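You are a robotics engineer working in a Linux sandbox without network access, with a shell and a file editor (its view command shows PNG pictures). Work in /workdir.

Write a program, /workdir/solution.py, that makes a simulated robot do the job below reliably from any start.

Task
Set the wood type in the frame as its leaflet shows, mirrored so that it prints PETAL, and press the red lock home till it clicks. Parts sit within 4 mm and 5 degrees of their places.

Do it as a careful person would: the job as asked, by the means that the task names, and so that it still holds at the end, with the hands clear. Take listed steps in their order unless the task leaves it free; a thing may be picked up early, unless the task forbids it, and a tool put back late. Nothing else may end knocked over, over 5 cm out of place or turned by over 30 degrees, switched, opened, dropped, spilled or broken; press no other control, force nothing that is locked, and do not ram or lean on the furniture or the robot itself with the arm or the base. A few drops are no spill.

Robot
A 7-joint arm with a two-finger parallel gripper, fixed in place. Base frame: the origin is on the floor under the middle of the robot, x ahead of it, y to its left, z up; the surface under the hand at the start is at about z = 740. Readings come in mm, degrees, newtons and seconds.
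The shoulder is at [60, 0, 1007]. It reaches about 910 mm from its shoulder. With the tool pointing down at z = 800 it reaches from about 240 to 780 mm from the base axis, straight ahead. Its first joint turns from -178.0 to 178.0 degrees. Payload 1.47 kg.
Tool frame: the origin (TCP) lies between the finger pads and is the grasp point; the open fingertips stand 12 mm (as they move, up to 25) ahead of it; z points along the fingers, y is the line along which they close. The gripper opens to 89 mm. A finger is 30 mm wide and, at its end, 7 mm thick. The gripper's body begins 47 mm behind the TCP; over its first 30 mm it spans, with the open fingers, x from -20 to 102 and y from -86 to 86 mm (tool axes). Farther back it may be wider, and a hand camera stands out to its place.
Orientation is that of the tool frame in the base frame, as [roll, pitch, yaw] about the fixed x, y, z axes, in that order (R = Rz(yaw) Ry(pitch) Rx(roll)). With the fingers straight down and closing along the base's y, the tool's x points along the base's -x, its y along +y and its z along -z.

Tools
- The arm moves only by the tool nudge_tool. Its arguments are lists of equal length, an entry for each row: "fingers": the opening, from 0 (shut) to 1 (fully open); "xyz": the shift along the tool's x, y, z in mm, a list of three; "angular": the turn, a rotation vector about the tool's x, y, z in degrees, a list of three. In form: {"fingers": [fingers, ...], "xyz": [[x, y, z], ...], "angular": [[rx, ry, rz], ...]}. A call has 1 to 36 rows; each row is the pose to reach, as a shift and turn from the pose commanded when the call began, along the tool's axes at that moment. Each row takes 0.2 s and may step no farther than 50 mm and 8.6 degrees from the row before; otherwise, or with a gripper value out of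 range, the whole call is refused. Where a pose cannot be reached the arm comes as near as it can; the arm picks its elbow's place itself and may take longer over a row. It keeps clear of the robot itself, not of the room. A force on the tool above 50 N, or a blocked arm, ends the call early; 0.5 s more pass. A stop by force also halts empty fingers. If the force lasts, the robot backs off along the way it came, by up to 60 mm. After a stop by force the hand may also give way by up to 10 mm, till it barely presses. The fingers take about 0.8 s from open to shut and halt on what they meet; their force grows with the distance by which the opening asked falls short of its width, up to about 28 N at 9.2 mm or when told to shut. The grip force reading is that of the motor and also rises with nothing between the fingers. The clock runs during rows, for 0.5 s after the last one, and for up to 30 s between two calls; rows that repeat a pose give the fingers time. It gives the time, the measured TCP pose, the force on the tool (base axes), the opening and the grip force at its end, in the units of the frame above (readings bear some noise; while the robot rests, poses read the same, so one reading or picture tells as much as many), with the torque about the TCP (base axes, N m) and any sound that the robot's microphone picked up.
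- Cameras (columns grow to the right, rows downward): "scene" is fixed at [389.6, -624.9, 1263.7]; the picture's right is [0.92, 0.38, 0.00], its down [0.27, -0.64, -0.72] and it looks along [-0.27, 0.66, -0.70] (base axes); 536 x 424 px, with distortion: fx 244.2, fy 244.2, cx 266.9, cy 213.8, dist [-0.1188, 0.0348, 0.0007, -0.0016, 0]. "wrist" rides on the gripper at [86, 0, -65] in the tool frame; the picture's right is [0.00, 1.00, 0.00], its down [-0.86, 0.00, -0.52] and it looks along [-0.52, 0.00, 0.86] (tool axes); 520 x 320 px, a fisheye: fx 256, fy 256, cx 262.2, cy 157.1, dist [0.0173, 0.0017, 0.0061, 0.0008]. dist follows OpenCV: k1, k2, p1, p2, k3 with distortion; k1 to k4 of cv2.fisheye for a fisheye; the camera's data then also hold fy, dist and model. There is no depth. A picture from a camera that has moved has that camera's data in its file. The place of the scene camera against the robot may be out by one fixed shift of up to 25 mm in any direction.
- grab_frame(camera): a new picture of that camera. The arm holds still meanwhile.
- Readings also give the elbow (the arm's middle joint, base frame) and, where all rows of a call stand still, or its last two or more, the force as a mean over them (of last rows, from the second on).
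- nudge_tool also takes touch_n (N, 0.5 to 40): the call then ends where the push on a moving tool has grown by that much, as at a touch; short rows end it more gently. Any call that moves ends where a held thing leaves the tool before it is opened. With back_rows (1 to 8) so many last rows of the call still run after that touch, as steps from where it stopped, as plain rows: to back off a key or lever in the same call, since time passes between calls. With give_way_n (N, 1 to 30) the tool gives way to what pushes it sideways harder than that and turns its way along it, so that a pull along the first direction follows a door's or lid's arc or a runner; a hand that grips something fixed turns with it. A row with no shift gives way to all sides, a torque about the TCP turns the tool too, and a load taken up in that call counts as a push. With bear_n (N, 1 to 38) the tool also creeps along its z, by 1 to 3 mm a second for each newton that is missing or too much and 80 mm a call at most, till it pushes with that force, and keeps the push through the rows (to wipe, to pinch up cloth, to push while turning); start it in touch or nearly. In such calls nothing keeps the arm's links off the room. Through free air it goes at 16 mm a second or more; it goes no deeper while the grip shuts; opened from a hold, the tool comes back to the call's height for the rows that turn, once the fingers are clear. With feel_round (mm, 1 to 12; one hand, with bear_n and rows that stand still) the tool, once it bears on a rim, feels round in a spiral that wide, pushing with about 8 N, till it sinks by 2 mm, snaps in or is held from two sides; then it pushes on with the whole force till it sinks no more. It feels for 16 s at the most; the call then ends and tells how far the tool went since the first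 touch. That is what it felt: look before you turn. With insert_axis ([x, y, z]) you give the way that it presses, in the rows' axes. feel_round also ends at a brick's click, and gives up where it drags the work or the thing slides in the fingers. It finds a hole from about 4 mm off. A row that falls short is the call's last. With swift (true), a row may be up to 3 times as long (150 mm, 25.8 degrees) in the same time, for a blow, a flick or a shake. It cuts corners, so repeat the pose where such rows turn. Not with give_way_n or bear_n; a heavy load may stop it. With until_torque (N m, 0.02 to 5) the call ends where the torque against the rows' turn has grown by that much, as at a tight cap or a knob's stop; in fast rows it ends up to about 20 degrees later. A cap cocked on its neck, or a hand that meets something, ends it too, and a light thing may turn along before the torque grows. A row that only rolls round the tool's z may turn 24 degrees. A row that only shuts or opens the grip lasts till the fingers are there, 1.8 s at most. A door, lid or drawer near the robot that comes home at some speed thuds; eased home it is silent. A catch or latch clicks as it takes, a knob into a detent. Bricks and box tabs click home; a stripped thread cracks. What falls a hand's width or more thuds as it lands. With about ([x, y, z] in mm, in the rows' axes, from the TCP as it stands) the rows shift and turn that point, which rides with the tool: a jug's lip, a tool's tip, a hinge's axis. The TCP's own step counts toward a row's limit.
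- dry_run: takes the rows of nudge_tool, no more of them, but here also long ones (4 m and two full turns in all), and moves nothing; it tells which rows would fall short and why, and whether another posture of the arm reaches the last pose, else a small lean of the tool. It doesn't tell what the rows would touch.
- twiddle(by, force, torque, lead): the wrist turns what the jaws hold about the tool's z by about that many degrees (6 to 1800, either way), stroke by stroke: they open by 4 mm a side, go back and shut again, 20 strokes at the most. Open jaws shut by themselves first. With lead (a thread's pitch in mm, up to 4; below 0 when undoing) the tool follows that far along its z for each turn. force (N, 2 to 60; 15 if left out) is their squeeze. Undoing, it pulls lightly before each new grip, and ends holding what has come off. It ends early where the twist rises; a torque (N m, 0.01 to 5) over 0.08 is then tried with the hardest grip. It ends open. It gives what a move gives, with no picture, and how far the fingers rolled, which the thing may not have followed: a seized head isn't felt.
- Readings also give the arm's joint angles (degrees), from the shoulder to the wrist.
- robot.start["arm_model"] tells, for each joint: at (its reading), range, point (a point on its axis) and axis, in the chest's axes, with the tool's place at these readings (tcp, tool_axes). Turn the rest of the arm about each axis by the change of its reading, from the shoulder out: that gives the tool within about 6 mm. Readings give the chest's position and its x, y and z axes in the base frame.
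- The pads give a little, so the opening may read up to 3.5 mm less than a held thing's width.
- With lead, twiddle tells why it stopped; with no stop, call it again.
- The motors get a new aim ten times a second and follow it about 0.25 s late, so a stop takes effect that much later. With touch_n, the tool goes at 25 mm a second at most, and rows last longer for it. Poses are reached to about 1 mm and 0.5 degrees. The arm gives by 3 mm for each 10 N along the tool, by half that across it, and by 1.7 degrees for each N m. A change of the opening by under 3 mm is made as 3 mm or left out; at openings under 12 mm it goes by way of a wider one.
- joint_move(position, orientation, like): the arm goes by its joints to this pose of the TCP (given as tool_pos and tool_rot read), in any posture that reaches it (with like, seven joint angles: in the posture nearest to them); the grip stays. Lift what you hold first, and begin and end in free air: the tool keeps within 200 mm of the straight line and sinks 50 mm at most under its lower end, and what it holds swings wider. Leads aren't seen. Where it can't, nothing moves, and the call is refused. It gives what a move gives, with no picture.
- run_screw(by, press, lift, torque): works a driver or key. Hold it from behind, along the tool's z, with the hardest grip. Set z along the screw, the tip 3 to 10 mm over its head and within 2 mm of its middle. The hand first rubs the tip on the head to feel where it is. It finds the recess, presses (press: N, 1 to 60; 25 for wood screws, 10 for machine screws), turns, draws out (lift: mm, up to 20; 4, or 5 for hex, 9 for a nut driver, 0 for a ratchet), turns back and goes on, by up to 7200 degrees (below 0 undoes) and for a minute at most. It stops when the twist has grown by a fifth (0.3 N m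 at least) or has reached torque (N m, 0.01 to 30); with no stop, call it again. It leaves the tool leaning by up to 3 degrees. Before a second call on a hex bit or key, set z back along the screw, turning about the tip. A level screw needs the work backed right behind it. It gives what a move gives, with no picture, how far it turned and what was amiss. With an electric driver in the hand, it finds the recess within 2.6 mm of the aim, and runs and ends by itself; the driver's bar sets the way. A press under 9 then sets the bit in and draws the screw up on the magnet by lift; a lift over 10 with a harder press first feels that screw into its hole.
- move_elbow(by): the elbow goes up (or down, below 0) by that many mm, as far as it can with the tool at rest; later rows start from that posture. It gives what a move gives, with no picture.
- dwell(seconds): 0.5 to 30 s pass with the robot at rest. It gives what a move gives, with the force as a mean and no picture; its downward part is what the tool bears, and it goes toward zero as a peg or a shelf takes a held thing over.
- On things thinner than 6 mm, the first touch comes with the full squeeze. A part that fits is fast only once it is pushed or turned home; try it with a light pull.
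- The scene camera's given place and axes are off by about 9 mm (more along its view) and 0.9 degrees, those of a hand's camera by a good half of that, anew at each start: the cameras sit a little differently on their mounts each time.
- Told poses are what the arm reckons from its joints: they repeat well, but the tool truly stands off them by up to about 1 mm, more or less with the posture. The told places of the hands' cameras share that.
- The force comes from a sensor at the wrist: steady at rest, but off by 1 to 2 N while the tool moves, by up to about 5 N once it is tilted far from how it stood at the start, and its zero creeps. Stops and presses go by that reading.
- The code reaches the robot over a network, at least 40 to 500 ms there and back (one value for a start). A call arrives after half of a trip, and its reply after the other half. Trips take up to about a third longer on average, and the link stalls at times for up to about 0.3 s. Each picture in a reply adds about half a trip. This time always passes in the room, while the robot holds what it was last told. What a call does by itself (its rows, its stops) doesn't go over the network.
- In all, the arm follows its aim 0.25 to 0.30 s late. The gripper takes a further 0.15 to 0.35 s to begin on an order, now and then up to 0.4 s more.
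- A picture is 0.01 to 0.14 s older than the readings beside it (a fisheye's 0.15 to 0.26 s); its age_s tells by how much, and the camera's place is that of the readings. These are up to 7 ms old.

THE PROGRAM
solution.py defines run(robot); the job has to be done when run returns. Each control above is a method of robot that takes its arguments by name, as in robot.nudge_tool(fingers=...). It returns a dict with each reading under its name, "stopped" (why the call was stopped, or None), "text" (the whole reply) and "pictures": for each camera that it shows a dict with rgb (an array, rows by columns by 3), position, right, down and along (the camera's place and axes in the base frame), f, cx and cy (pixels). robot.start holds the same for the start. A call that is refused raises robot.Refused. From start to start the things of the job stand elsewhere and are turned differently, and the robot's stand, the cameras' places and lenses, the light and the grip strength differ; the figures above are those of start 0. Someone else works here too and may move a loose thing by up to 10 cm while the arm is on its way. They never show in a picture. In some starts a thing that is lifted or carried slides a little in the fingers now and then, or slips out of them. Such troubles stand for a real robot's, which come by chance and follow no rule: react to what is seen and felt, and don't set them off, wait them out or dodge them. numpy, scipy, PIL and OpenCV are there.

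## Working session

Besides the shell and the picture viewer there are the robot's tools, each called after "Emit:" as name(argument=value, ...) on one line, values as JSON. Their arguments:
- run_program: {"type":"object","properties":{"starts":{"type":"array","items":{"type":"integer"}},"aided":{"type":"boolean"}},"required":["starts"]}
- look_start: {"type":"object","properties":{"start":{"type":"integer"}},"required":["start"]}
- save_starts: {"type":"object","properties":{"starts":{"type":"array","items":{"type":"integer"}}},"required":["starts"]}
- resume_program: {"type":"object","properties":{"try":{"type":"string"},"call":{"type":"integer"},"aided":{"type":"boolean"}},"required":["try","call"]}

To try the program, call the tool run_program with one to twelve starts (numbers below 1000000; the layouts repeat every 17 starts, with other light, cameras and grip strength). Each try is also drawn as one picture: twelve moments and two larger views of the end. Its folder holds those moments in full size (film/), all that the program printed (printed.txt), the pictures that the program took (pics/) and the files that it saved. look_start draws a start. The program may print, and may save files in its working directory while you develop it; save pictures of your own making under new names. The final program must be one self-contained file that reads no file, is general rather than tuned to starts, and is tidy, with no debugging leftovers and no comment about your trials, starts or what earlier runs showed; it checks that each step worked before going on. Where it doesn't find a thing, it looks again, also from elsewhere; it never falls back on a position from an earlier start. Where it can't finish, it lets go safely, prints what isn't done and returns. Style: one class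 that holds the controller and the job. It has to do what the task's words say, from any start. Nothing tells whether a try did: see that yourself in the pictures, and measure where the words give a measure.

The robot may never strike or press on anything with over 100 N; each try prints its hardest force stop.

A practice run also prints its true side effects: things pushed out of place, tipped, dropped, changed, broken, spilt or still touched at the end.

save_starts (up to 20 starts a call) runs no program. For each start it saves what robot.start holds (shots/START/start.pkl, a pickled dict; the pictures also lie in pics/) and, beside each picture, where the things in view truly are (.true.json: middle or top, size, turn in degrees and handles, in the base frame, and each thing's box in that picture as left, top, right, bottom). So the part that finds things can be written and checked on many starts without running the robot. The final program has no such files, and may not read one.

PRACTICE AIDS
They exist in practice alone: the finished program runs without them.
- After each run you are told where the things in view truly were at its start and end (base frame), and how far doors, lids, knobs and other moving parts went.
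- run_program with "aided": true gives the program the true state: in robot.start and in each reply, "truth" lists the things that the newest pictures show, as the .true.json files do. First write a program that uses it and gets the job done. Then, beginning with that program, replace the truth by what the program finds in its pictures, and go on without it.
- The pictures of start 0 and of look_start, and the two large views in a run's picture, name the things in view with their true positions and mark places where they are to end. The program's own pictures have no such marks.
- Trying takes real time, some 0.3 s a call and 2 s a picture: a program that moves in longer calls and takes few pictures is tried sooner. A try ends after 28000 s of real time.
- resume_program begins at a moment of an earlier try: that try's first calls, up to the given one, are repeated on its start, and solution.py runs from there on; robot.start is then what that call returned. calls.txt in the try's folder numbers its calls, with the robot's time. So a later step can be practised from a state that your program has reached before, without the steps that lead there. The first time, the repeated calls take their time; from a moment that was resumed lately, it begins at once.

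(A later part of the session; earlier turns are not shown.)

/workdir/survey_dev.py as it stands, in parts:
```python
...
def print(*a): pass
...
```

```bash
cd /workdir && cut -c1-180 runs/011_start34/log.txt | sed -n 14,50p; cat > sm.py <<'E'
"""compact summary of a run's log"""
import sys,re,glob
for pat in sys.argv[1:]:
  for run in sorted(glob.glob('/workdir/runs/'+pat+'*')):
    L=open(run+'/log.txt').read().split('\n');print('==',run.split('/')[-1],open(run+'/printed.txt').read().strip()[:150])
    out=[];low={}
    for l in L:
        w=l.split()
        if len(w)<3: continue
        k=w[2];b=re.findall(r'\[.*?\]',l)
        if k=='PLAN': out.append('\n%s %s:%s'%(w[0],w[3],w[4])+(' lean'+l.split('lean')[1].split()[0] if 'lean' in l and l.split('lean')[1].split()[0]!='0' else ''))
        elif k=='down': out.append('dn%s%s'%(w[3],b[0].replace('  ',' ').replace('[ ','[')))
        elif k=='offset': v=b[0].strip('[]').split();out.append('%s(%s,%s,%s)'%(w[3],*v[:3])) if len(sys.argv)>9 or max(abs(float(x)) for x in v[:3])>1.5 else 0
        elif k=='stop': out.append('STOP@%s:%s/%s'%(w[0],'short' if 'short' in l else 'left' if 'held thing' in l else 'block' if 'block' in l else 'f',l.split('[')[0].split()[-2]))
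        elif k in('LOST','gone','REVIEW','REFUSED','route'): out.append('%s@%s %s'%(k,w[0],' '.join(w[3:8])[:40]))
        elif k=='not': out.append('unseen:%s@%s'%(w[4],w[0]))
        elif k=='held' and (float(w[3])<.6 or max(abs(float(x)) for x in b[0].strip('[]').replace('|','').split())>2.5): out.append('held@%s %s%s'%(w[0],w[3],b[0]))
        elif k=='track' and (float(w[3])<.55 or max(abs(float(x)) for x in b[0].strip('[]').replace('|','').split())>1.5): out.append('track@%s %s%s'%(w[0],w[3],b[0]))
        elif k=='refine' and max(abs(float(x)) for x in b[0].strip('[]').replace('|','').split())>1.5: out.append('refine@%s%s'%(w[0],b[0]))
        elif k=='grip' and abs(float(w[4])-float(w[5]))>1: out.append('GRIP@%s %s'%(w[0],w[5]))
        elif k=='calib': out.append('calib %s'%w[3])
        elif k=='press': out.append('press%s %s'%(w[3],l.split(']')[1].strip()))
        elif k=='text' and 'snap' not in l: out.append('@%s %s'%(w[0],b[0][:50]))
        elif k=='END': out.append('\nEND %s calls %s s'%(w[0],w[1]))
    print(' '.join(out))
E
python3 sm.py 011_start35; grep elbow runs/011_start35/log.txt | head -6;  grep -c elbow runs/011_start35/log.txt
```

```text
 38    66   elbow [-44.3, 23.0, 29.1, 118.4, 29.3, 53.2, -122.9]
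 40    70   elbow [-31.0, 15.7, 27.8, 123.7, -11.1, 42.7, -136.7]
 41    71   elbow [-31.0, 15.7, 27.8, 123.7, -11.1, 42.7, -136.7]
 42    71 frame 0.66 [546.0 -32.0 755.0 | 0.0 0.0 95.0]
 42    71 rough 6 0.78 [544.0 -34.3 738.2 | 0.1 -0.2 -87.6] [5.5 -1.7 11.0 | -0.2 -0.3 -0.3]
 43    75   elbow [-26.9, 17.7, 23.3, 124.0, -10.8, 40.2, -112.2]
 44    76   elbow [-26.9, 17.6, 23.3, 124.0, -10.8, 40.2, -112.2]
 46    81   stop stopped in row 7: the force on the tool chang 6.8 0.1 [-0.1, 0.1, 0.2] 0.0
 47    82 floor 750.0391639310836 [-2.2, 0.0, 4.4]
 48    84 calib 0.72 [544.1 -34.4 740.0 | -0.0 0.1 -87.4] [3.3 -0.1 10.1 | 0.2 0.4 -0.5]
 48    84 leaflet 0.8 [704.0 -24.0 742.0 | 0.0 0.0 -86.0]
 48    84 not seen bar 11 False
 48    84 seen fern 11 0.89 145 [517.4 -297.7 761.1 | -0.1 -0.3 -90.1] up 2+1 tilt 0.3
 48    84 seen L 11 0.46 223 [414.7 -113.9 754.0 | -2.5 3.7 21.1] up 2+1 tilt 4.4
 48    84 seen A 11 0.56 307 [595.4 303.1 756.8 | -1.9 -1.5 -45.8] up 2+1 tilt 2.4
 48    84 seen T 11 0.58 219 [531.2 160.4 757.3 | 0.7 1.1 136.2] up 2+1 tilt 1.0
 48    84 seen E 11 0.55 258 [652.3 -90.1 752.1 | -2.9 4.5 59.3] up 2+1 tilt 5.1
 48    84 seen P 11 0.61 279 [527.4 238.7 757.8 | -0.4 -1.1 -87.8] up 2+1 tilt 1.0
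 48    84 seen tulip 11 0.63 249 [612.5 206.4 757.3 | -2.0 -0.6 -88.5] up 2+1 tilt 1.9
 48    84 seen lock 11 0.55 124 [416.3 -250.6 748.4 | -117.0 -136.0 -3.1] up 2-1 tilt 2.0
 49   102   elbow [26.3, 34.9, 37.4, 84.7, -22.0, 67.9, -77.2]
 50   103   elbow [32.6, 32.5, 28.4, 85.1, -16.2, 66.5, -80.6]
 52   106   elbow [19.8, 31.5, 22.6, 84.9, -12.8, 66.1, -82.6]
 53   107   elbow [19.8, 31.5, 22.6, 84.9, -12.8, 66.1, -82.6]
 72   140   elbow [34.1, -15.1, 28.7, 139.9, 9.1, 54.0, 82.4]
 73   141   elbow [34.1, -15.1, 28.7, 139.9, 9.1, 54.0, 82.4]
 74   141 seen bar 22 0.6 377 [609.3 -295.6 751.2 | -1.1 -1.0 90.3] up 2+1 tilt 1.4
 78   155 seen bar 2 0.55 190 [609.1 -294.4 754.3 | -0.4 -0.4 90.3] up 2+1 tilt 0.5
 78   155 PLAN bar set w 14.0 open 28.0 lean 0 q [ -26.6   40.3    0.    91.1    0.    48.6 -116.8] 
 79   161   elbow [-44.7, 40.1, 23.3, 89.4, -18.3, 54.4, -105.8]
 80   162   elbow [-35.7, 38.2, 11.6, 89.8, -9.0, 53.0, -111.2]
 82   163   refine [-0.5 0.4 0.0 | 0.0 -0.0 -0.1]
 84   169   grip bar 14.0 14.1 22.7 [0.1, 0.3, 0.0]
 87   174   held 0.88 83 [0.6 0.3 -0.0 | -0.0 -0.1 0.1]
 87   174   track 0.67 142 [0.2 0.2 0.4 | -0.0 0.1 0.1]
 89   177   held 0.77 73 [-0.3 -0.2 -0.2 | 0.0 -0.7 0.1]
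 89   177   track 0.65 105 [0.1 -0.2 0.3 | -0.0 0.0 -0.0]
== 011_start35 The line is set and locked.
STOP@46:f/6.4 calib 0.78 
52 bar:set dn0.4[-0.4 -5.3 0.8] 
74 fern:set dn0.3[4.6 0.4 0.2] 
96 L:put lean15 STOP@106:f/0.9 
114 L:set dn0.4[4.1 0.3 0.9] 
138 A:set dn0.3[4.2 -0.2 0.3] 
162 T:set gone@166 T 
175 T:set dn0.4[4.3 0.3 0.9] 
197 E:put lean30 
215 E:set dn0.3[4.2 0.7 0.4] 
239 P:set track@250 0.69[-1.9 0.1 0.6 | 0.0 -0.1 0.0] dn0.3[4.3 0.5 0.2] REVIEW@258 not in slot E None REVIEW@258 not in slot P None E(1.9,-0.0,0.2) 
266 P:put STOP@276:f/1.0 unseen:E@282 
293 E:set dn0.2[4.6 0.3 -0.1] track@311 0.68[1.7 -0.3 -0.3 | -0.1 -0.1 0.1] 
323 tulip:set dn0.3[4.7 -0.1 0.5] 
362 lock:put 
387 lock:put lean25 
407 lock:set dn0.4[1. 0.1 1. ] lock(1.6,-0.8,1.3) press14 None press26 snap STOP@435:short/15.5 
END 447 calls 990 s
  6    10   elbow [3.6, -14.1, -22.7, 139.8, -6.8, 53.8, -84.6]
  7    11   elbow [3.6, -14.2, -22.7, 139.8, -6.8, 53.8, -84.6]
  9    14   elbow [-10.5, -16.3, -34.1, 139.9, -11.2, 54.2, -81.0]
 10    15   elbow [-10.5, -16.3, -34.1, 139.9, -11.2, 54.2, -81.0]
 12    18   elbow [-25.2, -19.1, -44.6, 139.8, -16.3, 55.2, -76.7]
 13    19   elbow [-37.2, -16.2, -33.3, 140.1, -11.0, 54.1, -80.9]
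92
```

```bash
cd /workdir; sed -n 40,140p runs/011_start34/log.txt | cut -c1-220
```

```text
 74   141 seen bar 22 0.6 377 [609.3 -295.6 751.2 | -1.1 -1.0 90.3] up 2+1 tilt 1.4
 78   155 seen bar 2 0.55 190 [609.1 -294.4 754.3 | -0.4 -0.4 90.3] up 2+1 tilt 0.5
 78   155 PLAN bar set w 14.0 open 28.0 lean 0 q [ -26.6   40.3    0.    91.1    0.    48.6 -116.8] 
 79   161   elbow [-44.7, 40.1, 23.3, 89.4, -18.3, 54.4, -105.8]
 80   162   elbow [-35.7, 38.2, 11.6, 89.8, -9.0, 53.0, -111.2]
 82   163   refine [-0.5 0.4 0.0 | 0.0 -0.0 -0.1]
 84   169   grip bar 14.0 14.1 22.7 [0.1, 0.3, 0.0]
 87   174   held 0.88 83 [0.6 0.3 -0.0 | -0.0 -0.1 0.1]
 87   174   track 0.67 142 [0.2 0.2 0.4 | -0.0 0.1 0.1]
 89   177   held 0.77 73 [-0.3 -0.2 -0.2 | 0.0 -0.7 0.1]
 89   177   track 0.65 105 [0.1 -0.2 0.3 | -0.0 0.0 -0.0]
 90   181   down 0.4 [ 0.1 -4.8  0.8] [0.1, -0.2, 1.3]
 91   184   slid [ 0.2 -0.8  0.7] [-0.5, 1.1, 0.3]
 97   196   track 0.71 666 [-0.3 0.2 0.0 | -0.2 -0.2 0.1]
 97   196   offset bar [1.4 1.1 2.5 | 2.0 0.5 -0.2]
101   205 seen fern 2 0.86 303 [519.1 -295.0 758.0 | -1.5 -0.6 -89.1] up 2+1 tilt 1.5
101   205 PLAN fern set w 34.0 open 48.0 lean 0 q [ -32.8   28.3    0.   110.1    0.    41.5 -123.8] 
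104   212 gone fern
108   220 seen fern 2 0.81 284 [518.7 -294.6 757.9 | 0.2 0.1 -89.3] up 2+1 tilt 0.2
108   220 PLAN fern set w 34.0 open 48.0 lean 0 q [ -32.8   28.3    0.   110.3    0.    41.4 -123.5] 
111   227 gone fern
115   234 seen fern 2 0.81 284 [518.6 -294.7 757.6 | 0.0 0.4 -89.6] up 2+1 tilt 0.4
115   234 PLAN fern set w 34.0 open 48.0 lean 0 q [ -32.9   28.3    0.   110.3    0.    41.4 -123.3] 
118   241 gone fern
122   249 seen fern 2 0.86 303 [518.6 -294.5 757.8 | -0.6 -0.1 -89.8] up 2+1 tilt 0.5
122   249 PLAN fern set w 34.0 open 48.0 lean 0 q [ -32.8   28.2    0.   110.3    0.    41.4 -123.1] 
125   256 gone fern
129   264 seen fern 2 0.83 292 [518.6 -294.8 757.5 | -0.1 -0.2 -89.4] up 2+1 tilt 0.2
129   264 PLAN fern set w 34.0 open 48.0 lean 0 q [ -32.9   28.3    0.   110.3    0.    41.4 -123.5] 
132   271 gone fern
136   279 seen fern 2 0.87 304 [518.6 -294.5 757.8 | -0.3 0.2 -89.7] up 2+1 tilt 0.3
136   279 PLAN fern set w 34.0 open 48.0 lean 0 q [ -32.8   28.3    0.   110.3    0.    41.4 -123.2] 
139   286 gone fern
143   294 seen fern 2 0.84 294 [518.7 -294.7 757.6 | -0.2 -0.3 -89.6] up 2+1 tilt 0.3
143   294 PLAN fern set w 34.0 open 48.0 lean 0 q [ -32.8   28.3    0.   110.3    0.    41.4 -123.3] 
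146   301 gone fern
150   309 seen fern 2 0.88 308 [518.6 -294.6 757.5 | -0.4 -0.1 -89.8] up 2+1 tilt 0.4
150   309 PLAN fern set w 34.0 open 48.0 lean 0 q [ -32.8   28.3    0.   110.3    0.    41.4 -123. ] 
153   316 gone fern
157   324 seen fern 2 0.83 291 [518.5 -294.9 757.4 | -0.5 -0.1 -89.6] up 2+1 tilt 0.5
157   324 PLAN fern set w 34.0 open 48.0 lean 0 q [ -32.9   28.3    0.   110.3    0.    41.4 -123.3] 
160   331 gone fern
161   334   elbow [-51.0, 25.2, 20.2, 109.1, -11.6, 47.6, -126.7]
162   335   elbow [-51.0, 25.2, 20.2, 109.1, -11.6, 47.6, -126.7]
165   340 seen fern 2 0.85 297 [518.7 -294.6 757.7 | -0.2 -0.1 -89.6] up 2+1 tilt 0.2
165   340 PLAN fern set w 34.0 open 48.0 lean 0 q [ -32.8   28.3    0.   110.3    0.    41.4 -123.2] 
168   347 gone fern
169   350   elbow [-52.6, 25.5, 21.8, 108.9, -12.5, 47.7, -126.7]
170   351   elbow [-52.6, 25.5, 21.8, 108.9, -12.5, 47.7, -126.7]
173   356 seen fern 2 0.87 305 [518.5 -294.7 757.7 | -0.2 -0.1 -89.5] up 2+1 tilt 0.2
173   356 PLAN fern set w 34.0 open 48.0 lean 0 q [ -32.9   28.3    0.   110.3    0.    41.4 -123.3] 
176   363 gone fern
177   366   elbow [-51.7, 25.4, 20.9, 108.9, -11.8, 47.7, -127.0]
178   367   elbow [-51.7, 25.4, 20.9, 108.9, -11.8, 47.7, -127.0]
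181   372 seen fern 2 0.84 294 [518.7 -294.8 757.9 | 0.0 -0.3 -89.3] up 2+1 tilt 0.2
181   372 PLAN fern set w 34.0 open 48.0 lean 0 q [ -32.9   28.3    0.   110.3    0.    41.5 -123.5] 
184   379 gone fern
185   381   elbow [-52.6, 25.6, 22.0, 108.9, -12.6, 47.8, -126.2]
186   382   elbow [-52.6, 25.6, 22.0, 108.9, -12.6, 47.8, -126.2]
189   387 seen fern 2 0.87 305 [518.7 -294.8 757.7 | -0.2 -0.2 -89.6] up 2+1 tilt 0.3
189   387 PLAN fern set w 34.0 open 48.0 lean 0 q [ -32.9   28.3    0.   110.3    0.    41.4 -123.3] 
190   393   elbow [-51.2, 27.3, 20.2, 109.1, -12.8, 45.8, -114.5]
191   394   elbow [-51.2, 27.3, 20.2, 109.1, -12.8, 45.8, -114.5]
193   395 gone fern
194   398   elbow [-53.4, 25.6, 22.8, 109.1, -13.1, 47.5, -125.9]
195   399   elbow [-53.4, 25.6, 22.8, 109.2, -13.1, 47.5, -125.9]
198   404 seen fern 2 0.83 290 [518.6 -294.7 757.6 | -0.2 -0.0 -89.6] up 2+1 tilt 0.2
198   404 PLAN fern set w 34.0 open 48.0 lean 0 q [ -32.9   28.3    0.   110.3    0.    41.4 -123.3] 
199   410   elbow [-52.3, 27.2, 21.2, 109.4, -13.4, 45.6, -114.5]
200   411   elbow [-52.3, 27.2, 21.2, 109.4, -13.4, 45.6, -114.4]
202   412 gone fern
203   415   elbow [-54.4, 25.8, 23.9, 109.0, -13.7, 47.7, -125.8]
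204   416   elbow [-54.4, 25.8, 23.9, 109.0, -13.7, 47.7, -125.8]
207   421 seen fern 2 0.84 293 [518.6 -294.5 757.6 | 0.3 0.2 -89.5] up 2+1 tilt 0.3
207   421 PLAN fern set w 34.0 open 48.0 lean 0 q [ -32.8   28.3    0.   110.3    0.    41.4 -123.3] 
208   427   elbow [-51.1, 27.1, 20.0, 109.3, -12.6, 45.6, -114.7]
209   428   elbow [-51.1, 27.1, 20.0, 109.3, -12.6, 45.6, -114.6]
211   429 gone fern
212   432   elbow [-53.2, 25.7, 22.6, 108.9, -12.9, 47.8, -126.0]
213   433   elbow [-53.2, 25.7, 22.6, 108.9, -12.9, 47.8, -126.0]
216   438 seen fern 2 0.85 297 [518.6 -294.6 757.7 | -0.1 -0.3 -89.4] up 2+1 tilt 0.3
216   438 PLAN fern set w 34.0 open 48.0 lean 0 q [ -32.8   28.3    0.   110.3    0.    41.4 -123.5] 
217   444   elbow [-51.7, 27.2, 20.8, 109.3, -13.0, 45.8, -114.5]
218   445   elbow [-51.7, 27.2, 20.7, 109.3, -13.0, 45.8, -114.5]
220   446 gone fern
221   449   elbow [-53.9, 25.7, 23.3, 108.9, -13.4, 47.9, -125.9]
222   450   elbow [-53.8, 25.7, 23.3, 108.9, -13.4, 47.9, -125.8]
225   455 seen fern 2 0.88 310 [518.5 -294.8 757.5 | -0.5 -0.1 -89.7] up 2+1 tilt 0.4
225   455 PLAN fern set w 34.0 open 48.0 lean 0 q [ -32.9   28.3    0.   110.3    0.    41.4 -123.2] 
226   461   elbow [-52.2, 27.4, 21.3, 109.2, -13.5, 45.8, -114.0]
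227   462   elbow [-52.2, 27.4, 21.3, 109.2, -13.5, 45.8, -114.0]
229   463 gone fern
230   466   elbow [-54.4, 25.9, 23.9, 108.7, -13.9, 48.1, -125.6]
231   467   elbow [-54.4, 26.0, 23.9, 108.8, -13.9, 48.1, -125.6]
234   472 seen fern 2 0.84 296 [518.6 -294.9 757.7 | -0.5 -0.4 -89.6] up 2+1 tilt 0.6
234   472 PLAN fern set w 34.0 open 48.0 lean 0 q [ -32.9   28.3    0.   110.3    0.    41.4 -123.3] 
235   478   elbow [-52.9, 27.6, 22.0, 109.1, -13.9, 45.9, -114.0]
236   479   elbow [-52.9, 27.5, 22.0, 109.1, -13.9, 45.9, -114.0]
238   480 gone fern
239   483   elbow [-55.0, 26.1, 24.6, 108.7, -14.2, 48.2, -125.4]
240   484   elbow [-55.0, 26.1, 24.6, 108.7, -14.2, 48.2, -125.4]
```

```bash
cd /workdir; cat src/c_job.py | sed -n 1,520p
```

```text
# ---------------------------------------------------------------- the controller

OPEN = 88.0
TRAVEL_HEIGHT, VIEW_HEIGHT, SURVEY_HEIGHT = 48.0, 90.0, 175.0
APPROACH = pose((0, 0, -26))
AREA = ((230, -640), (920, 640))
BEARINGS = (45, 135, 225, 315)
# Rings of views round the shoulder: radius, the camera's bearing and the azimuths.
SURVEY = ((380, 270, (32, 6, -20, -46, -72)), (610, 90, (-37, -20, -3, 14, 31, 48)))
SECOND_SURVEY = ((610, 270, (54, 37, 20, 3, -14, -31)), (380, 90, (-40, -14, 12, 38, 64)))


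class TypeSetter:
    """Drives the arm, keeps track of where things are, and does the job."""

    def __init__(self, robot):
        start = robot.start
        self.robot, self.reading = robot, start
        self.arm = {key: np.array(value) for key, value in start["arm_model"].items()}
        self.chest = pose(start["chest position"])
        self.shoulder = apply(self.chest, self.arm["point"][0])
        self.aim, self.bias = tool_pose(start), np.zeros(6)
        self.mount = placed(inverse(self.aim) @ camera_pose(start["pictures"]["wrist"]), CAMERA_PLACE)
        self.correction, self.table = np.eye(4), 740.0
        self.opening, self.held, self.grip = OPEN, None, None
        self.parts, self.frame, self.leaflet = make_parts(), make_frame(), make_leaflet()
        self.clutter = SimpleNamespace(pose=None, boxes=[], cloud=None, margin=5.0)
        self.bank = glyph_bank([part for part in self.parts if part.ink is not None])
        self.spots, self.clicked = [], False

    # ------------------------------------------------------------ what the arm can reach

    def forward(self, joints):
        """The tool's pose at these joint angles, and each joint's point and axis."""
        T, points, axes = self.chest, [], []
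        for point, axis, turn in zip(self.arm["point"], self.arm["axis"], joints - self.arm["at"]):
            points.append(apply(T, point))
            axes.append(T[:3, :3] @ axis)
            joint = pose(turn=axis * turn)
            T = T @ placed(joint, point - apply(joint, point))
        tool = pose(self.arm["tcp"])
        tool[:3, :3] = self.arm["tool_axes"].T
        return T @ tool, np.array(points), np.array(axes)

    def azimuth(self, point):
        return heading(point - self.shoulder)

    def joints_for(self, tool):
        """The elbow-up posture that reaches a pose with room to spare, or None."""
        azimuth = self.azimuth(tool[:3, 3])
        joints = np.array([azimuth, 20, 0, 90, 0, 70, wrap(azimuth - yaw_of(tool) + 180)])
        for _ in range(25):
            T, points, axes = self.forward(joints)
            twist = cv2.Rodrigues(tool[:3, :3] @ T[:3, :3].T)[0].ravel()
            error = np.r_[tool[:3, 3] - T[:3, 3], 200 * twist]
            if norm(error) < 1:
                joints[6] = wrap(joints[6])
                low, high = self.arm["range"].T
                inside = (joints > low + 7).all() and (joints < high - 7).all()
                return joints if inside and 42 < joints[3] < 172 and joints[5] > 15 else None
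            slopes = np.vstack([np.cross(axes, T[:3, 3] - points).T, 200 * axes.T])
            slopes[:, 2] = 0
            change = slopes.T @ np.linalg.solve(slopes @ slopes.T + 100 * np.eye(6), error)
            joints += np.clip(np.degrees(change), -20, 20)
        return None

    def things(self, *skip):
        """The things whose places are known, but for those to skip and the one in the hand."""
        return [thing for thing in (*self.parts, self.frame, self.leaflet, self.clutter)
                if thing.pose is not None
                and not any(thing is other for other in (*skip, self.held))]

    def blockers(self, *skip):
        return [solid for thing in self.things(*skip) for solid in solids(thing, thing.pose)]

    def hand(self, tool, opening=None):
        """The boxes that the hand fills at a pose: empty at an opening, or else as it is now."""
        if opening is None and self.held:
            load = solids(self.held, tool @ inverse(self.grip.tool))
            return self.hand(tool, self.grip.width) + load
        return [(tool @ T, half) for T, half in hand_boxes(opening or self.opening)]

    def clearance(self, boxes, things):
        """How far some boxes keep from the things, beyond the things' margins."""
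        room = 50.0
        for thing in things:
            cloud = apply(thing.pose, thing.cloud)
            low, high = cloud.min(0), cloud.max(0)
            for T, half in boxes:
                if norm(np.clip(T[:3, 3], low, high) - T[:3, 3]) < norm(half) + 30:
                    room = min(room, box_distance(T, half, cloud).min() - thing.margin)
        return room

    def lifted(self, tool):
        return raised(tool, max(0.0, self.table + TRAVEL_HEIGHT - lowest(self.hand(tool))))

    # ------------------------------------------------------------ moving

    def tool(self):
        """The tool's pose by the last reading, less the bias of the readings."""
        return shifted(tool_pose(self.reading), self.bias)

    def note(self, reading, goal):
        """Takes in a reply. Returns whether the tool got to its goal undisturbed."""
        self.reading = reading
        tool = self.tool()
        distance, angle = apart(tool, goal)
        arrived = not reading["stopped"] and distance < 4 and angle < 2
        share = min(0.6, 0.2 + apart(self.aim, goal)[0] / 600)
        self.aim = blend(goal, tool, share) if arrived else tool
        self.clicked |= any(word in str(reading.get("heard")) for word in ("click", "snap"))
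        if not arrived: dbg("  stop", (reading["stopped"] or "short")[:45], round(distance, 1), round(angle, 1), reading["contact_force"], reading["gripper_width"])  #DBG
        if self.held and reading["gripper_width"] < self.grip.width - 5:
            dbg("LOST", self.held.name, tool[:3, 3], reading["text"].split("chest axes")[-1].split("\n")[1:])  #DBG
            self.held.pose, self.held.spot = tool @ inverse(self.grip.tool), None
            self.held.pose[2, 3] = self.table + self.held.half[2]
            self.held = None
            return False
        return arrived

    def send(self, path, **options):
        rows = [inverse(self.aim) @ T for T in path]
        fingers = float(np.clip((self.opening + 1.1) / 90, 0, 1)) if self.opening else 0.0
        return self.note(self.robot.nudge_tool(
            fingers=[fingers] * len(rows), xyz=[T[:3, 3].tolist() for T in rows],
            angular=[turn_of(T).tolist() for T in rows], **options), path[-1])

    def move(self, *goals, step=38.0, **options):
        """Goes through the goals in straight lines and comes to rest. False if it was stopped."""
        path = []
        for start, goal in zip((self.aim, *goals), goals):
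            distance, angle = apart(start, goal)
            count = int(max(distance / step, angle / 7.8)) + 1
            path += [blend(start, goal, (i + 1) / count) for i in range(count)]
        path += path[-1:] * 2
        while path:
            count = 1
            while count < min(36, len(path)) and apart(self.aim, path[count])[1] < 165:
                count += 1
            if not self.send(path[:count], **options):
                return False
            path = path[count:]
        return True

    def creep(self, *goals, step=2.0):
        """Moves slowly, and stops at a touch."""
        return self.move(*goals, step=step, touch_n=4.0)

    def set_opening(self, opening):
        self.opening = opening
        return self.send([self.aim] * 3)

    def reset_posture(self, tool):
        angles = Rotation.from_matrix(tool[:3, :3]).as_euler("xyz", degrees=True)
        return self.note(self.robot.joint_move(position=tool[:3, 3].tolist(), orientation=angles.tolist(),
                                               like=self.joints_for(tool).tolist()), tool)

    def sweep(self, start, goal):
        """The poses on a way by the joints from one pose to another, at travelling height."""
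        first, last = self.joints_for(start), self.joints_for(goal)
        if last is None:
            return None
        if first is None:
            first = np.array(self.reading["joint angles"])
        fine = [self.forward(first + share * (last - first))[0] for share in np.linspace(0, 1, 120)]
        heights = np.linspace(start[2, 3], goal[2, 3], len(fine))
        path = [start]
        for T, height in zip(fine, heights):
            T[2, 3] = height
            distance, angle = apart(path[-1], self.lifted(T))
            if distance > 29 or angle > 5.8:
                path.append(self.lifted(T))
        return path[1:] + [goal]

    def drawn_in(self, tool):
        """A pose nearer to the robot and higher, from which the hand can turn freely."""
        azimuth = self.azimuth(tool[:3, 3])
        bearing = np.clip((yaw_of(tool) - azimuth) % 360, 25, 335)
        return self.polar(min(470, norm((tool[:3, 3] - self.shoulder)[:2])), azimuth, bearing, 160)

    def polar(self, radius, azimuth, bearing, height):
        x, y, _ = self.shoulder + apply(pose(turn=(0, 0, azimuth)), (radius, 0, 0))
        return placed(facing(azimuth + bearing), (x, y, self.table + height))

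    def travel(self, goal):
        """Rises, and goes round the tall things to a pose, or above it if it lies low."""
        start, goal = self.lifted(self.aim), self.lifted(goal)
        tall = [thing for thing in (self.leaflet, self.clutter) if thing.pose is not None]
        near, far, routes = self.drawn_in(start), self.drawn_in(goal), []
        for stops in ((), (near,), (far,), (near, far)):
            legs = [self.sweep(a, b) for a, b in zip((start, *stops), (*stops, goal))]
            if all(legs):
                path = [T for leg in legs for T in leg]
                routes.append((min(self.clearance(self.hand(T), tall) for T in path), path))
                if routes[-1][0] > 0:
                    break
        room, path = max(routes, key=lambda route: route[0], default=(-np.inf, None))
        if room <= 0: dbg("  route room", room)  #DBG
        if room < -8:
            return False
        if not self.move(start, *path):
            return False
        if abs(self.reading["joint angles"][2]) < 20:
            return True
        dbg("  elbow", self.reading["joint angles"])  #DBG
        arrived = self.note(self.robot.move_elbow(by=200), self.aim)
        dbg("  elbow", self.reading["joint angles"])  #DBG
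        return arrived

    # ------------------------------------------------------------ looking

    def look(self):
        picture = self.robot.grab_frame(camera="wrist")["pictures"]["wrist"]
        camera = camera_pose(picture)
        tool, read = camera @ inverse(self.mount), self.tool()
        change = 0.2 * np.r_[tool[:3, 3] - read[:3, 3], turn_of(tool @ inverse(read))]
        self.bias, self.aim = self.bias + change, shifted(self.aim, change)
        return make_view(picture, camera @ self.correction, tool, self.reading["gripper_width"])

    def viewpoint(self, point, bearing, lean=0.0):
        """A free pose from which the camera shows a point, or None."""
        radius, azimuth = norm((point - self.shoulder)[:2]), self.azimuth(point)
        sheet = solids(self.leaflet, self.leaflet.pose, 5.0)
        for rise, back in product((0, 70), (0, 40, -50, 80, -100, 120, 160)):
            tool = self.polar(radius - back, azimuth, bearing, VIEW_HEIGHT + rise)
            tool = self.lifted(tool @ pose(turn=(0, -lean, 0)))
            camera = tool @ self.mount
            x, y, z = apply(inverse(camera), point)
            if (abs(x) < 1.2 * z and -0.55 * z < y < 0.4 * z
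                    and not hidden(camera[:3, 3], point[None], sheet)[0]
                    and self.clearance(self.hand(tool), self.things()) > 3
                    and self.joints_for(tool) is not None):
                return tool
        return None

    def look_around(self, point):
        """Yields views of a point from one side after the other."""
        self.opening = self.opening if self.held else OPEN
        tools = [self.viewpoint(point, bearing) for bearing in BEARINGS]
        if sum(tool is not None for tool in tools) < 3:
            tools += [self.viewpoint(point, bearing) for bearing in (90, 270, 20, 340)]
        tools = [tool for tool in tools if tool is not None]
        while tools:
            roll = self.reading["joint angles"][6]
            tools.sort(key=lambda tool: abs(self.joints_for(tool)[6] - roll))
            if self.travel(tools.pop(0)):
                yield self.look()

    def survey(self, rings):
        self.opening = self.opening if self.held else OPEN
        return [self.look() for radius, bearing, azimuths in rings for azimuth in azimuths
                if self.travel(self.polar(radius, azimuth, bearing, SURVEY_HEIGHT))]

    # ------------------------------------------------------------ finding the fixed things

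    def find_leaflet(self, views):
        points = grid((300, -560), (980, 560), self.table + 2, 4)
        channels = [mosaic(views, points)[0] @ YELLOWNESS]
        score, T = match_pattern(channels, points, 4, leaflet_pattern, 260, range(-130, -49, 2))[0]
        self.leaflet.pose = T
        dbg("leaflet", round(score, 2), T)  #DBG
        return score > 0.6

    def find_frame(self, views):
        """Seeks the frame anywhere in the views; its red mark tells its ends apart."""
        points = grid(*AREA, self.table + 15, 4)
        sheet = solids(self.leaflet, self.leaflet.pose)
        colours = mosaic(views, points, sheet)[0]
        score, T = match_pattern([colours @ BRIGHTNESS, colours @ YELLOWNESS], points, 4,
                                 frame_pattern, 144, range(0, 180, 5))[0]
        dbg("frame", round(score, 2), T)  #DBG
        if score < 0.4:
            return False
        mark = grid(np.subtract(LOCK_MARK, 10), np.add(LOCK_MARK, 10), -3, 2)
        T = max((T, T @ HALF_TURNS[1]),
                key=lambda T: (mosaic(views, apply(T, mark), sheet)[0] @ REDNESS).mean())
        T[2, 3] = self.table
        views = nearest_views(views, raised(T, 20), sheet)
        self.place_frame(fit(self.frame, T, views, (10, 10, 0.5, 0.1, 0.1, 5), sheet, 12, outline=True).pose)
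        return True

    def place_frame(self, T):
        """Notes the frame's pose; the parts in it go along."""
        for part in self.parts:
            if part.is_set:
                part.pose = T @ inverse(self.frame.pose) @ part.pose
        self.frame.pose = T

    def track_frame(self, views, doubt=4.0):
        """Refines the frame's pose. False if it isn't where it was."""
        guess = levelled(placed(self.frame.pose, (*self.frame.pose[:2, 3], self.table)))
        blockers = self.blockers(self.frame)
        if self.held:
            blockers += solids(self.held, views[-1].tool @ inverse(self.grip.tool), 1.5)
        sigma = (doubt, doubt, 0.4, 0.1, 0.1, doubt / 2)
        rough = fit(self.frame, guess, views, sigma, blockers, 3 * doubt, outline=True).pose
        near = fit(self.frame, guess, views, (0.5, 0.5, 0.4, 0.1, 0.1, 0.4), blockers, 3)
        far = fit(self.frame, rough, views, sigma, blockers, 3)
        result = far if far.share > near.share + 0.05 else near
        dbg("  track", round(result.share, 2), round(result.found), inverse(guess) @ result.pose)  #DBG
        if result.share < 0.5 or result.found < 25:
            return False
        self.place_frame(result.pose)
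        return True

    def locate_frame(self):
        """Finds the frame again, near its last place or else anywhere."""
        for attempt in range(3):
            views = list(islice(self.look_around(raised(self.frame.pose, 15)[:3, 3]), 2))
            if self.track_frame(views) or self.find_frame(views) and self.track_frame(views):
                return
            self.find_frame(self.survey(SECOND_SURVEY if attempt else SURVEY))
        raise RuntimeError("the frame can't be found")

    def feel_floor(self, frame):
        """Touches the frame's floor with the shut fingers. Returns the floor's height, or None."""
        self.opening = 0.0
        middle = frame[:3, 3] + FLOOR * UP
        tool = placed(facing(self.azimuth(middle) + 300), middle + finger_reach(0) * UP)
        height = None
        if self.travel(tool) and self.creep(raised(tool, 6), step=5.0):
            if not self.creep(raised(tool, -5), step=1.0):
                self.move(raised(self.aim, -1.8))
                height = self.tool()[2, 3] - finger_reach(0)
                dbg("floor", height, self.reading["contact_force"])  #DBG
        self.move(raised(tool, 30))
        return height

    def calibrate(self):
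        """Fits the camera's place on the hand, and the table's height, to views of the frame."""
        middle, views = raised(self.frame.pose, 15)[:3, 3], []
        self.opening, self.correction = OPEN, np.eye(4)
        for bearing, lean in ((35, 0), (90, -35), (145, 0), (215, 0), (270, -35), (325, 0)):
            tool = self.viewpoint(middle, bearing, lean)
            if tool is not None and self.travel(tool):
                views.append(self.look())
        if len(views) < 4 or not self.find_frame(views):
            return False
        blockers, T = self.blockers(self.frame), self.frame.pose
        result = fit(self.frame, T, views, (10, 10, 5, 0.2, 0.2, 3), blockers, 20, mount=True, outline=True)
        dbg("rough", len(views), round(result.share, 2), result.pose, result.correction)  #DBG
        if result.share < 0.45 or norm(result.pose[:2, 3] - middle[:2]) > 30:
            return False
        floor = self.feel_floor(result.pose)
        if floor is None:
            return False
        self.table = floor - FLOOR
        result.pose[2, 3] = self.table
        for radius, outline in ((8, True), (3, False)):
            self.correction = self.correction @ result.correction
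            views = [altered(view, camera=view.camera @ result.correction) for view in views]
            result = fit(self.frame, result.pose, views, (5, 5, 0.01, 0.2, 0.2, 2), blockers, radius,
                         mount=True, outline=outline)
        self.correction, self.frame.pose = self.correction @ result.correction, result.pose
        dbg("calib", round(result.share, 2), result.pose, self.correction)  #DBG
        return result.share > 0.55

    def map_table(self, views):
        """Notes cloth that lies about as an obstacle, and spots of bare table to work on."""
        points = grid(*AREA, self.table + 10, 5)
        known = solids(self.leaflet, self.leaflet.pose, 15) + solids(self.frame, self.frame.pose, 8)
        colours, seen = mosaic(views, points, known)
        warmth, red, light = (blurred(colours @ mix, 0.8) - np.median(colours[seen] @ mix)
                              for mix in (WARMTH, REDNESS, BRIGHTNESS))

        cloth = np.uint8(seen & (warmth < -0.13) & (red < 0.03) & (light < 0.1))
        cloth = cv2.morphologyEx(cloth, cv2.MORPH_OPEN, disc(5))
        inside = 5 * cv2.distanceTransform(cloth | np.uint8(~seen), cv2.DIST_L2, 3)
        if cloth.any():
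            tops = points + np.minimum(15 + 1.3 * inside, 105)[..., None] * UP
            self.clutter.pose, self.clutter.cloud = np.eye(4), tops[cloth > 0][::2]

        plain = seen & (np.abs(warmth) < 0.11) & (np.abs(red) < 0.13)
        plain &= cv2.morphologyEx(light, cv2.MORPH_GRADIENT, disc(3)) < 0.2
        regions = cv2.connectedComponents(cv2.erode(np.uint8(plain), disc(3)), connectivity=4)[1]
        bare = regions == np.bincount(regions[regions > 0], minlength=2).argmax()
        room = 5 * cv2.distanceTransform(np.uint8(bare), cv2.DIST_L2, 3)
        radius = norm((points - self.shoulder)[..., :2])
        merit = np.minimum(room, 90) - 0.06 * norm(points - self.frame.pose[:3, 3])
        merit += 0.2 * np.minimum(points[..., 0] - points[bare][:, 0].min(), 200)
        merit[(room < 40) | (radius < 340) | (radius > 620)] = -np.inf
        self.spots = []
        while len(self.spots) < 14 and np.isfinite(merit.max()):
            at = np.unravel_index(merit.argmax(), merit.shape)
            self.spots.append(points[at] - 10 * UP)
            merit[norm(points - points[at]) < 60] = -np.inf
        self.bare = cKDTree(points[~bare][:, :2])
        dbg_map(self, colours, bare, cloth, points)  #DBG

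    # ------------------------------------------------------------ finding the parts

    def guesses(self, part, views, area, thorough):
        """Poses at which the views hint that a part may lie."""
        fixed = solids(self.leaflet, self.leaflet.pose, 5.0)
        guesses = [] if part.pose is None else [part.pose]
        if part.name == "bar":
            points = grid(*area, self.table + 16, 3)
            colours = mosaic(views, points, fixed)[0]
            for _, T in match_pattern([colours @ REDNESS, colours @ WARMTH], points, 3,
                                      bar_pattern, 111, range(0, 180, 3)):
                guesses += [raised(T, dz) @ pose(turn=(roll, 0, 0))
                            for dz in (-8, -2, 6) for roll in (0, 90)]
            return guesses
        if part.ink is not None:
            for view in views:
                if view.glyphs is None:
                    view.glyphs = find_glyphs(view, self.bank, self.table + 28, fixed)
            hits = [(score, view.camera[:3, 3], T) for view in views
                    for score, name, T in view.glyphs if name == part.name]
            for _, eye, T in sorted(hits, key=lambda hit: -hit[0])[:3]:
                sight = (eye - T[:3, 3]) / (eye[2] - T[2, 3])
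                guesses += [pose(rise * sight + (part.half[2] - INK_HEIGHT) * UP) @ T
                            for rise in ((-4, 2, 8, 14, 21, 28) if thorough else (-2, 5))]
        if thorough or part.ink is None:
            others = [(other.pose, other.half + 2) for other in self.parts
                      if other is not part and other.pose is not None]
            painted = [painted_out(view, others) for view in views]
            for strength, middle in find_patches(painted, part.tint, *area, self.table, fixed):
                near = nearest_views(views, pose(middle), fixed)
                if near and strength > (0.25 if part.ink is None else 0.04):
                    fits = [fit(part, T, near, (10, 10, 10, 15, 15, 15), others, 16, outline=True)
                            for T in box_poses(part, middle, near)]
                    fits.sort(key=lambda result: -result.share)
                    guesses += [result.pose @ flip for result in fits[:3]
                                for flip in HALF_TURNS[::len(part.flips)]]
        return guesses

    def examine(self, part, guess, views, sigma=(5, 5, 5, 12, 12, 12), radius=6):
        """Fits a part near a guess. Returns the fit if it is convincing, else None."""
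        blockers = self.blockers(part)
        views = nearest_views(views, guess, solids(self.leaflet, self.leaflet.pose))
        result = fit(part, guess, views, sigma, blockers, radius)
        ink = None if part.ink is None else ink_match(part, result.pose, views, blockers)
        bottom = lowest(solids(part, result.pose)) - self.table
        dbg_fit(self, part, result, ink, views)  #DBG
        if part.ink is None:
            convincing = result.share > 0.5 and result.found > 15
        elif ink is None:
            convincing = result.share > 0.6 and result.found > 25 * len(views) and not upright(result.pose)
        else:
            convincing = result.share > 0.45 and result.found > 30 and ink > (0.8 if upright(result.pose) else 0.6)
        return result if convincing and -4 < bottom < 40 else None

    def recognise(self, part, views, area=AREA, thorough=False):
        """Seeks a part in the views and notes its pose. False if they don't show it."""
        results = [self.examine(part, guess, views)
                   for guess in self.guesses(part, views, area, thorough)]
        best = max(filter(None, results), key=lambda result: result.evidence, default=None)
        if best is None:
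            dbg("not seen", part.name, len(views), thorough)  #DBG
            return False
        T = max((best.pose @ flip for flip in part.flips), key=lambda T: round(T[2, 2]))
        part.pose = levelled(T) if tilt_of(T) < 3 else T
        if part.spot is not None and norm((T[:3, 3] - part.spot)[:2]) > 25:
            part.spot = None
        dbg("seen", part.name, len(views), round(best.share, 2), round(best.found), T, "up", "%d%+d" % up_axis(T), "tilt", round(tilt_of(T), 1))  #DBG
        return True

    def locate(self, part):
        """Finds a part from close by, looking farther afield if it isn't at its last place."""
        surveys = [SECOND_SURVEY, SURVEY, SECOND_SURVEY]
        for _ in range(7):
            if part.pose is not None:
                middle = part.pose[:3, 3]
                area, looks = (middle[:2] - 220, middle[:2] + 220), self.look_around(middle)
                views = list(islice(looks, 2))
                found = views and self.recognise(part, views, area) and upright(part.pose)
                if not found:
                    views += looks
                    found = views and self.recognise(part, views, area, thorough=True)
                if found and norm((part.pose[:3, 3] - middle)[:2]) < 45:
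                    return views
                if found:
                    continue
            if not surveys:
                break
            views = self.survey(surveys.pop(0))
            self.recognise(part, views) or self.recognise(part, views, thorough=True)
        raise RuntimeError(f"the part {part.name} can't be found")

    def in_slot(self, part):
        """Whether a part lies in its place. The lock may still stand proud."""
        for flip in part.flips:
            offset = inverse(self.frame.pose @ part.slot) @ part.pose @ flip
            x, y, z = offset[:3, 3]
            if norm(turn_of(offset)) < 20 and norm(offset[:3, 3]) < 20: dbg("  offset", part.name, offset)  #DBG
            if (abs(x) < 2.2 and abs(y) < 2.2 and -2.5 < z < (6.5 if part.name == "lock" else 2.5)
                    and norm(turn_of(offset)) < 3.5):
                return True
        return False

    # ------------------------------------------------------------ planning

    def room_for(self, tool, opening, things, floor):
        """How freely the empty hand gets to a pose and away again; negative if it can't."""
        if lowest(self.hand(tool, opening)) < self.table + floor:
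            return -1.0
        poses = (tool, tool @ APPROACH, raised(tool @ APPROACH, 25))
        room = min(self.clearance(self.hand(T, opening), things) for T in poses)
        return room if room < 0 or all(self.joints_for(T) is not None for T in poses[::2]) else -1.0

    def can_pick(self, part, T, grip, on_spot, room):
        """Whether a grip has room, and with which opening the fingers should come."""
        floor = 0.8 if on_spot else BOARD_RIM + 0.5
        for gap in (14, 7):
            grip.opening = grip.width + gap
            if self.room_for(T @ grip.tool, grip.opening, self.things(part), floor) > room:
                return True
        return False

    def plan_setting(self, part, T, on_spot):
        """A grip that takes a part from pose T straight into its slot, or None."""
        others = [thing for thing in self.things(part, self.frame) if not getattr(thing, "is_set", False)]
        options = []
        for flip in part.flips:
            for grip in setting_grips(part, T @ flip):
                tool = self.frame.pose @ part.slot @ grip.tool
                grip.tool, grip.flip = flip @ grip.tool, flip
                if (self.room_for(tool, grip.width + 6, others, 0) > 0
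                        and self.can_pick(part, T, grip, on_spot, 0)):
```

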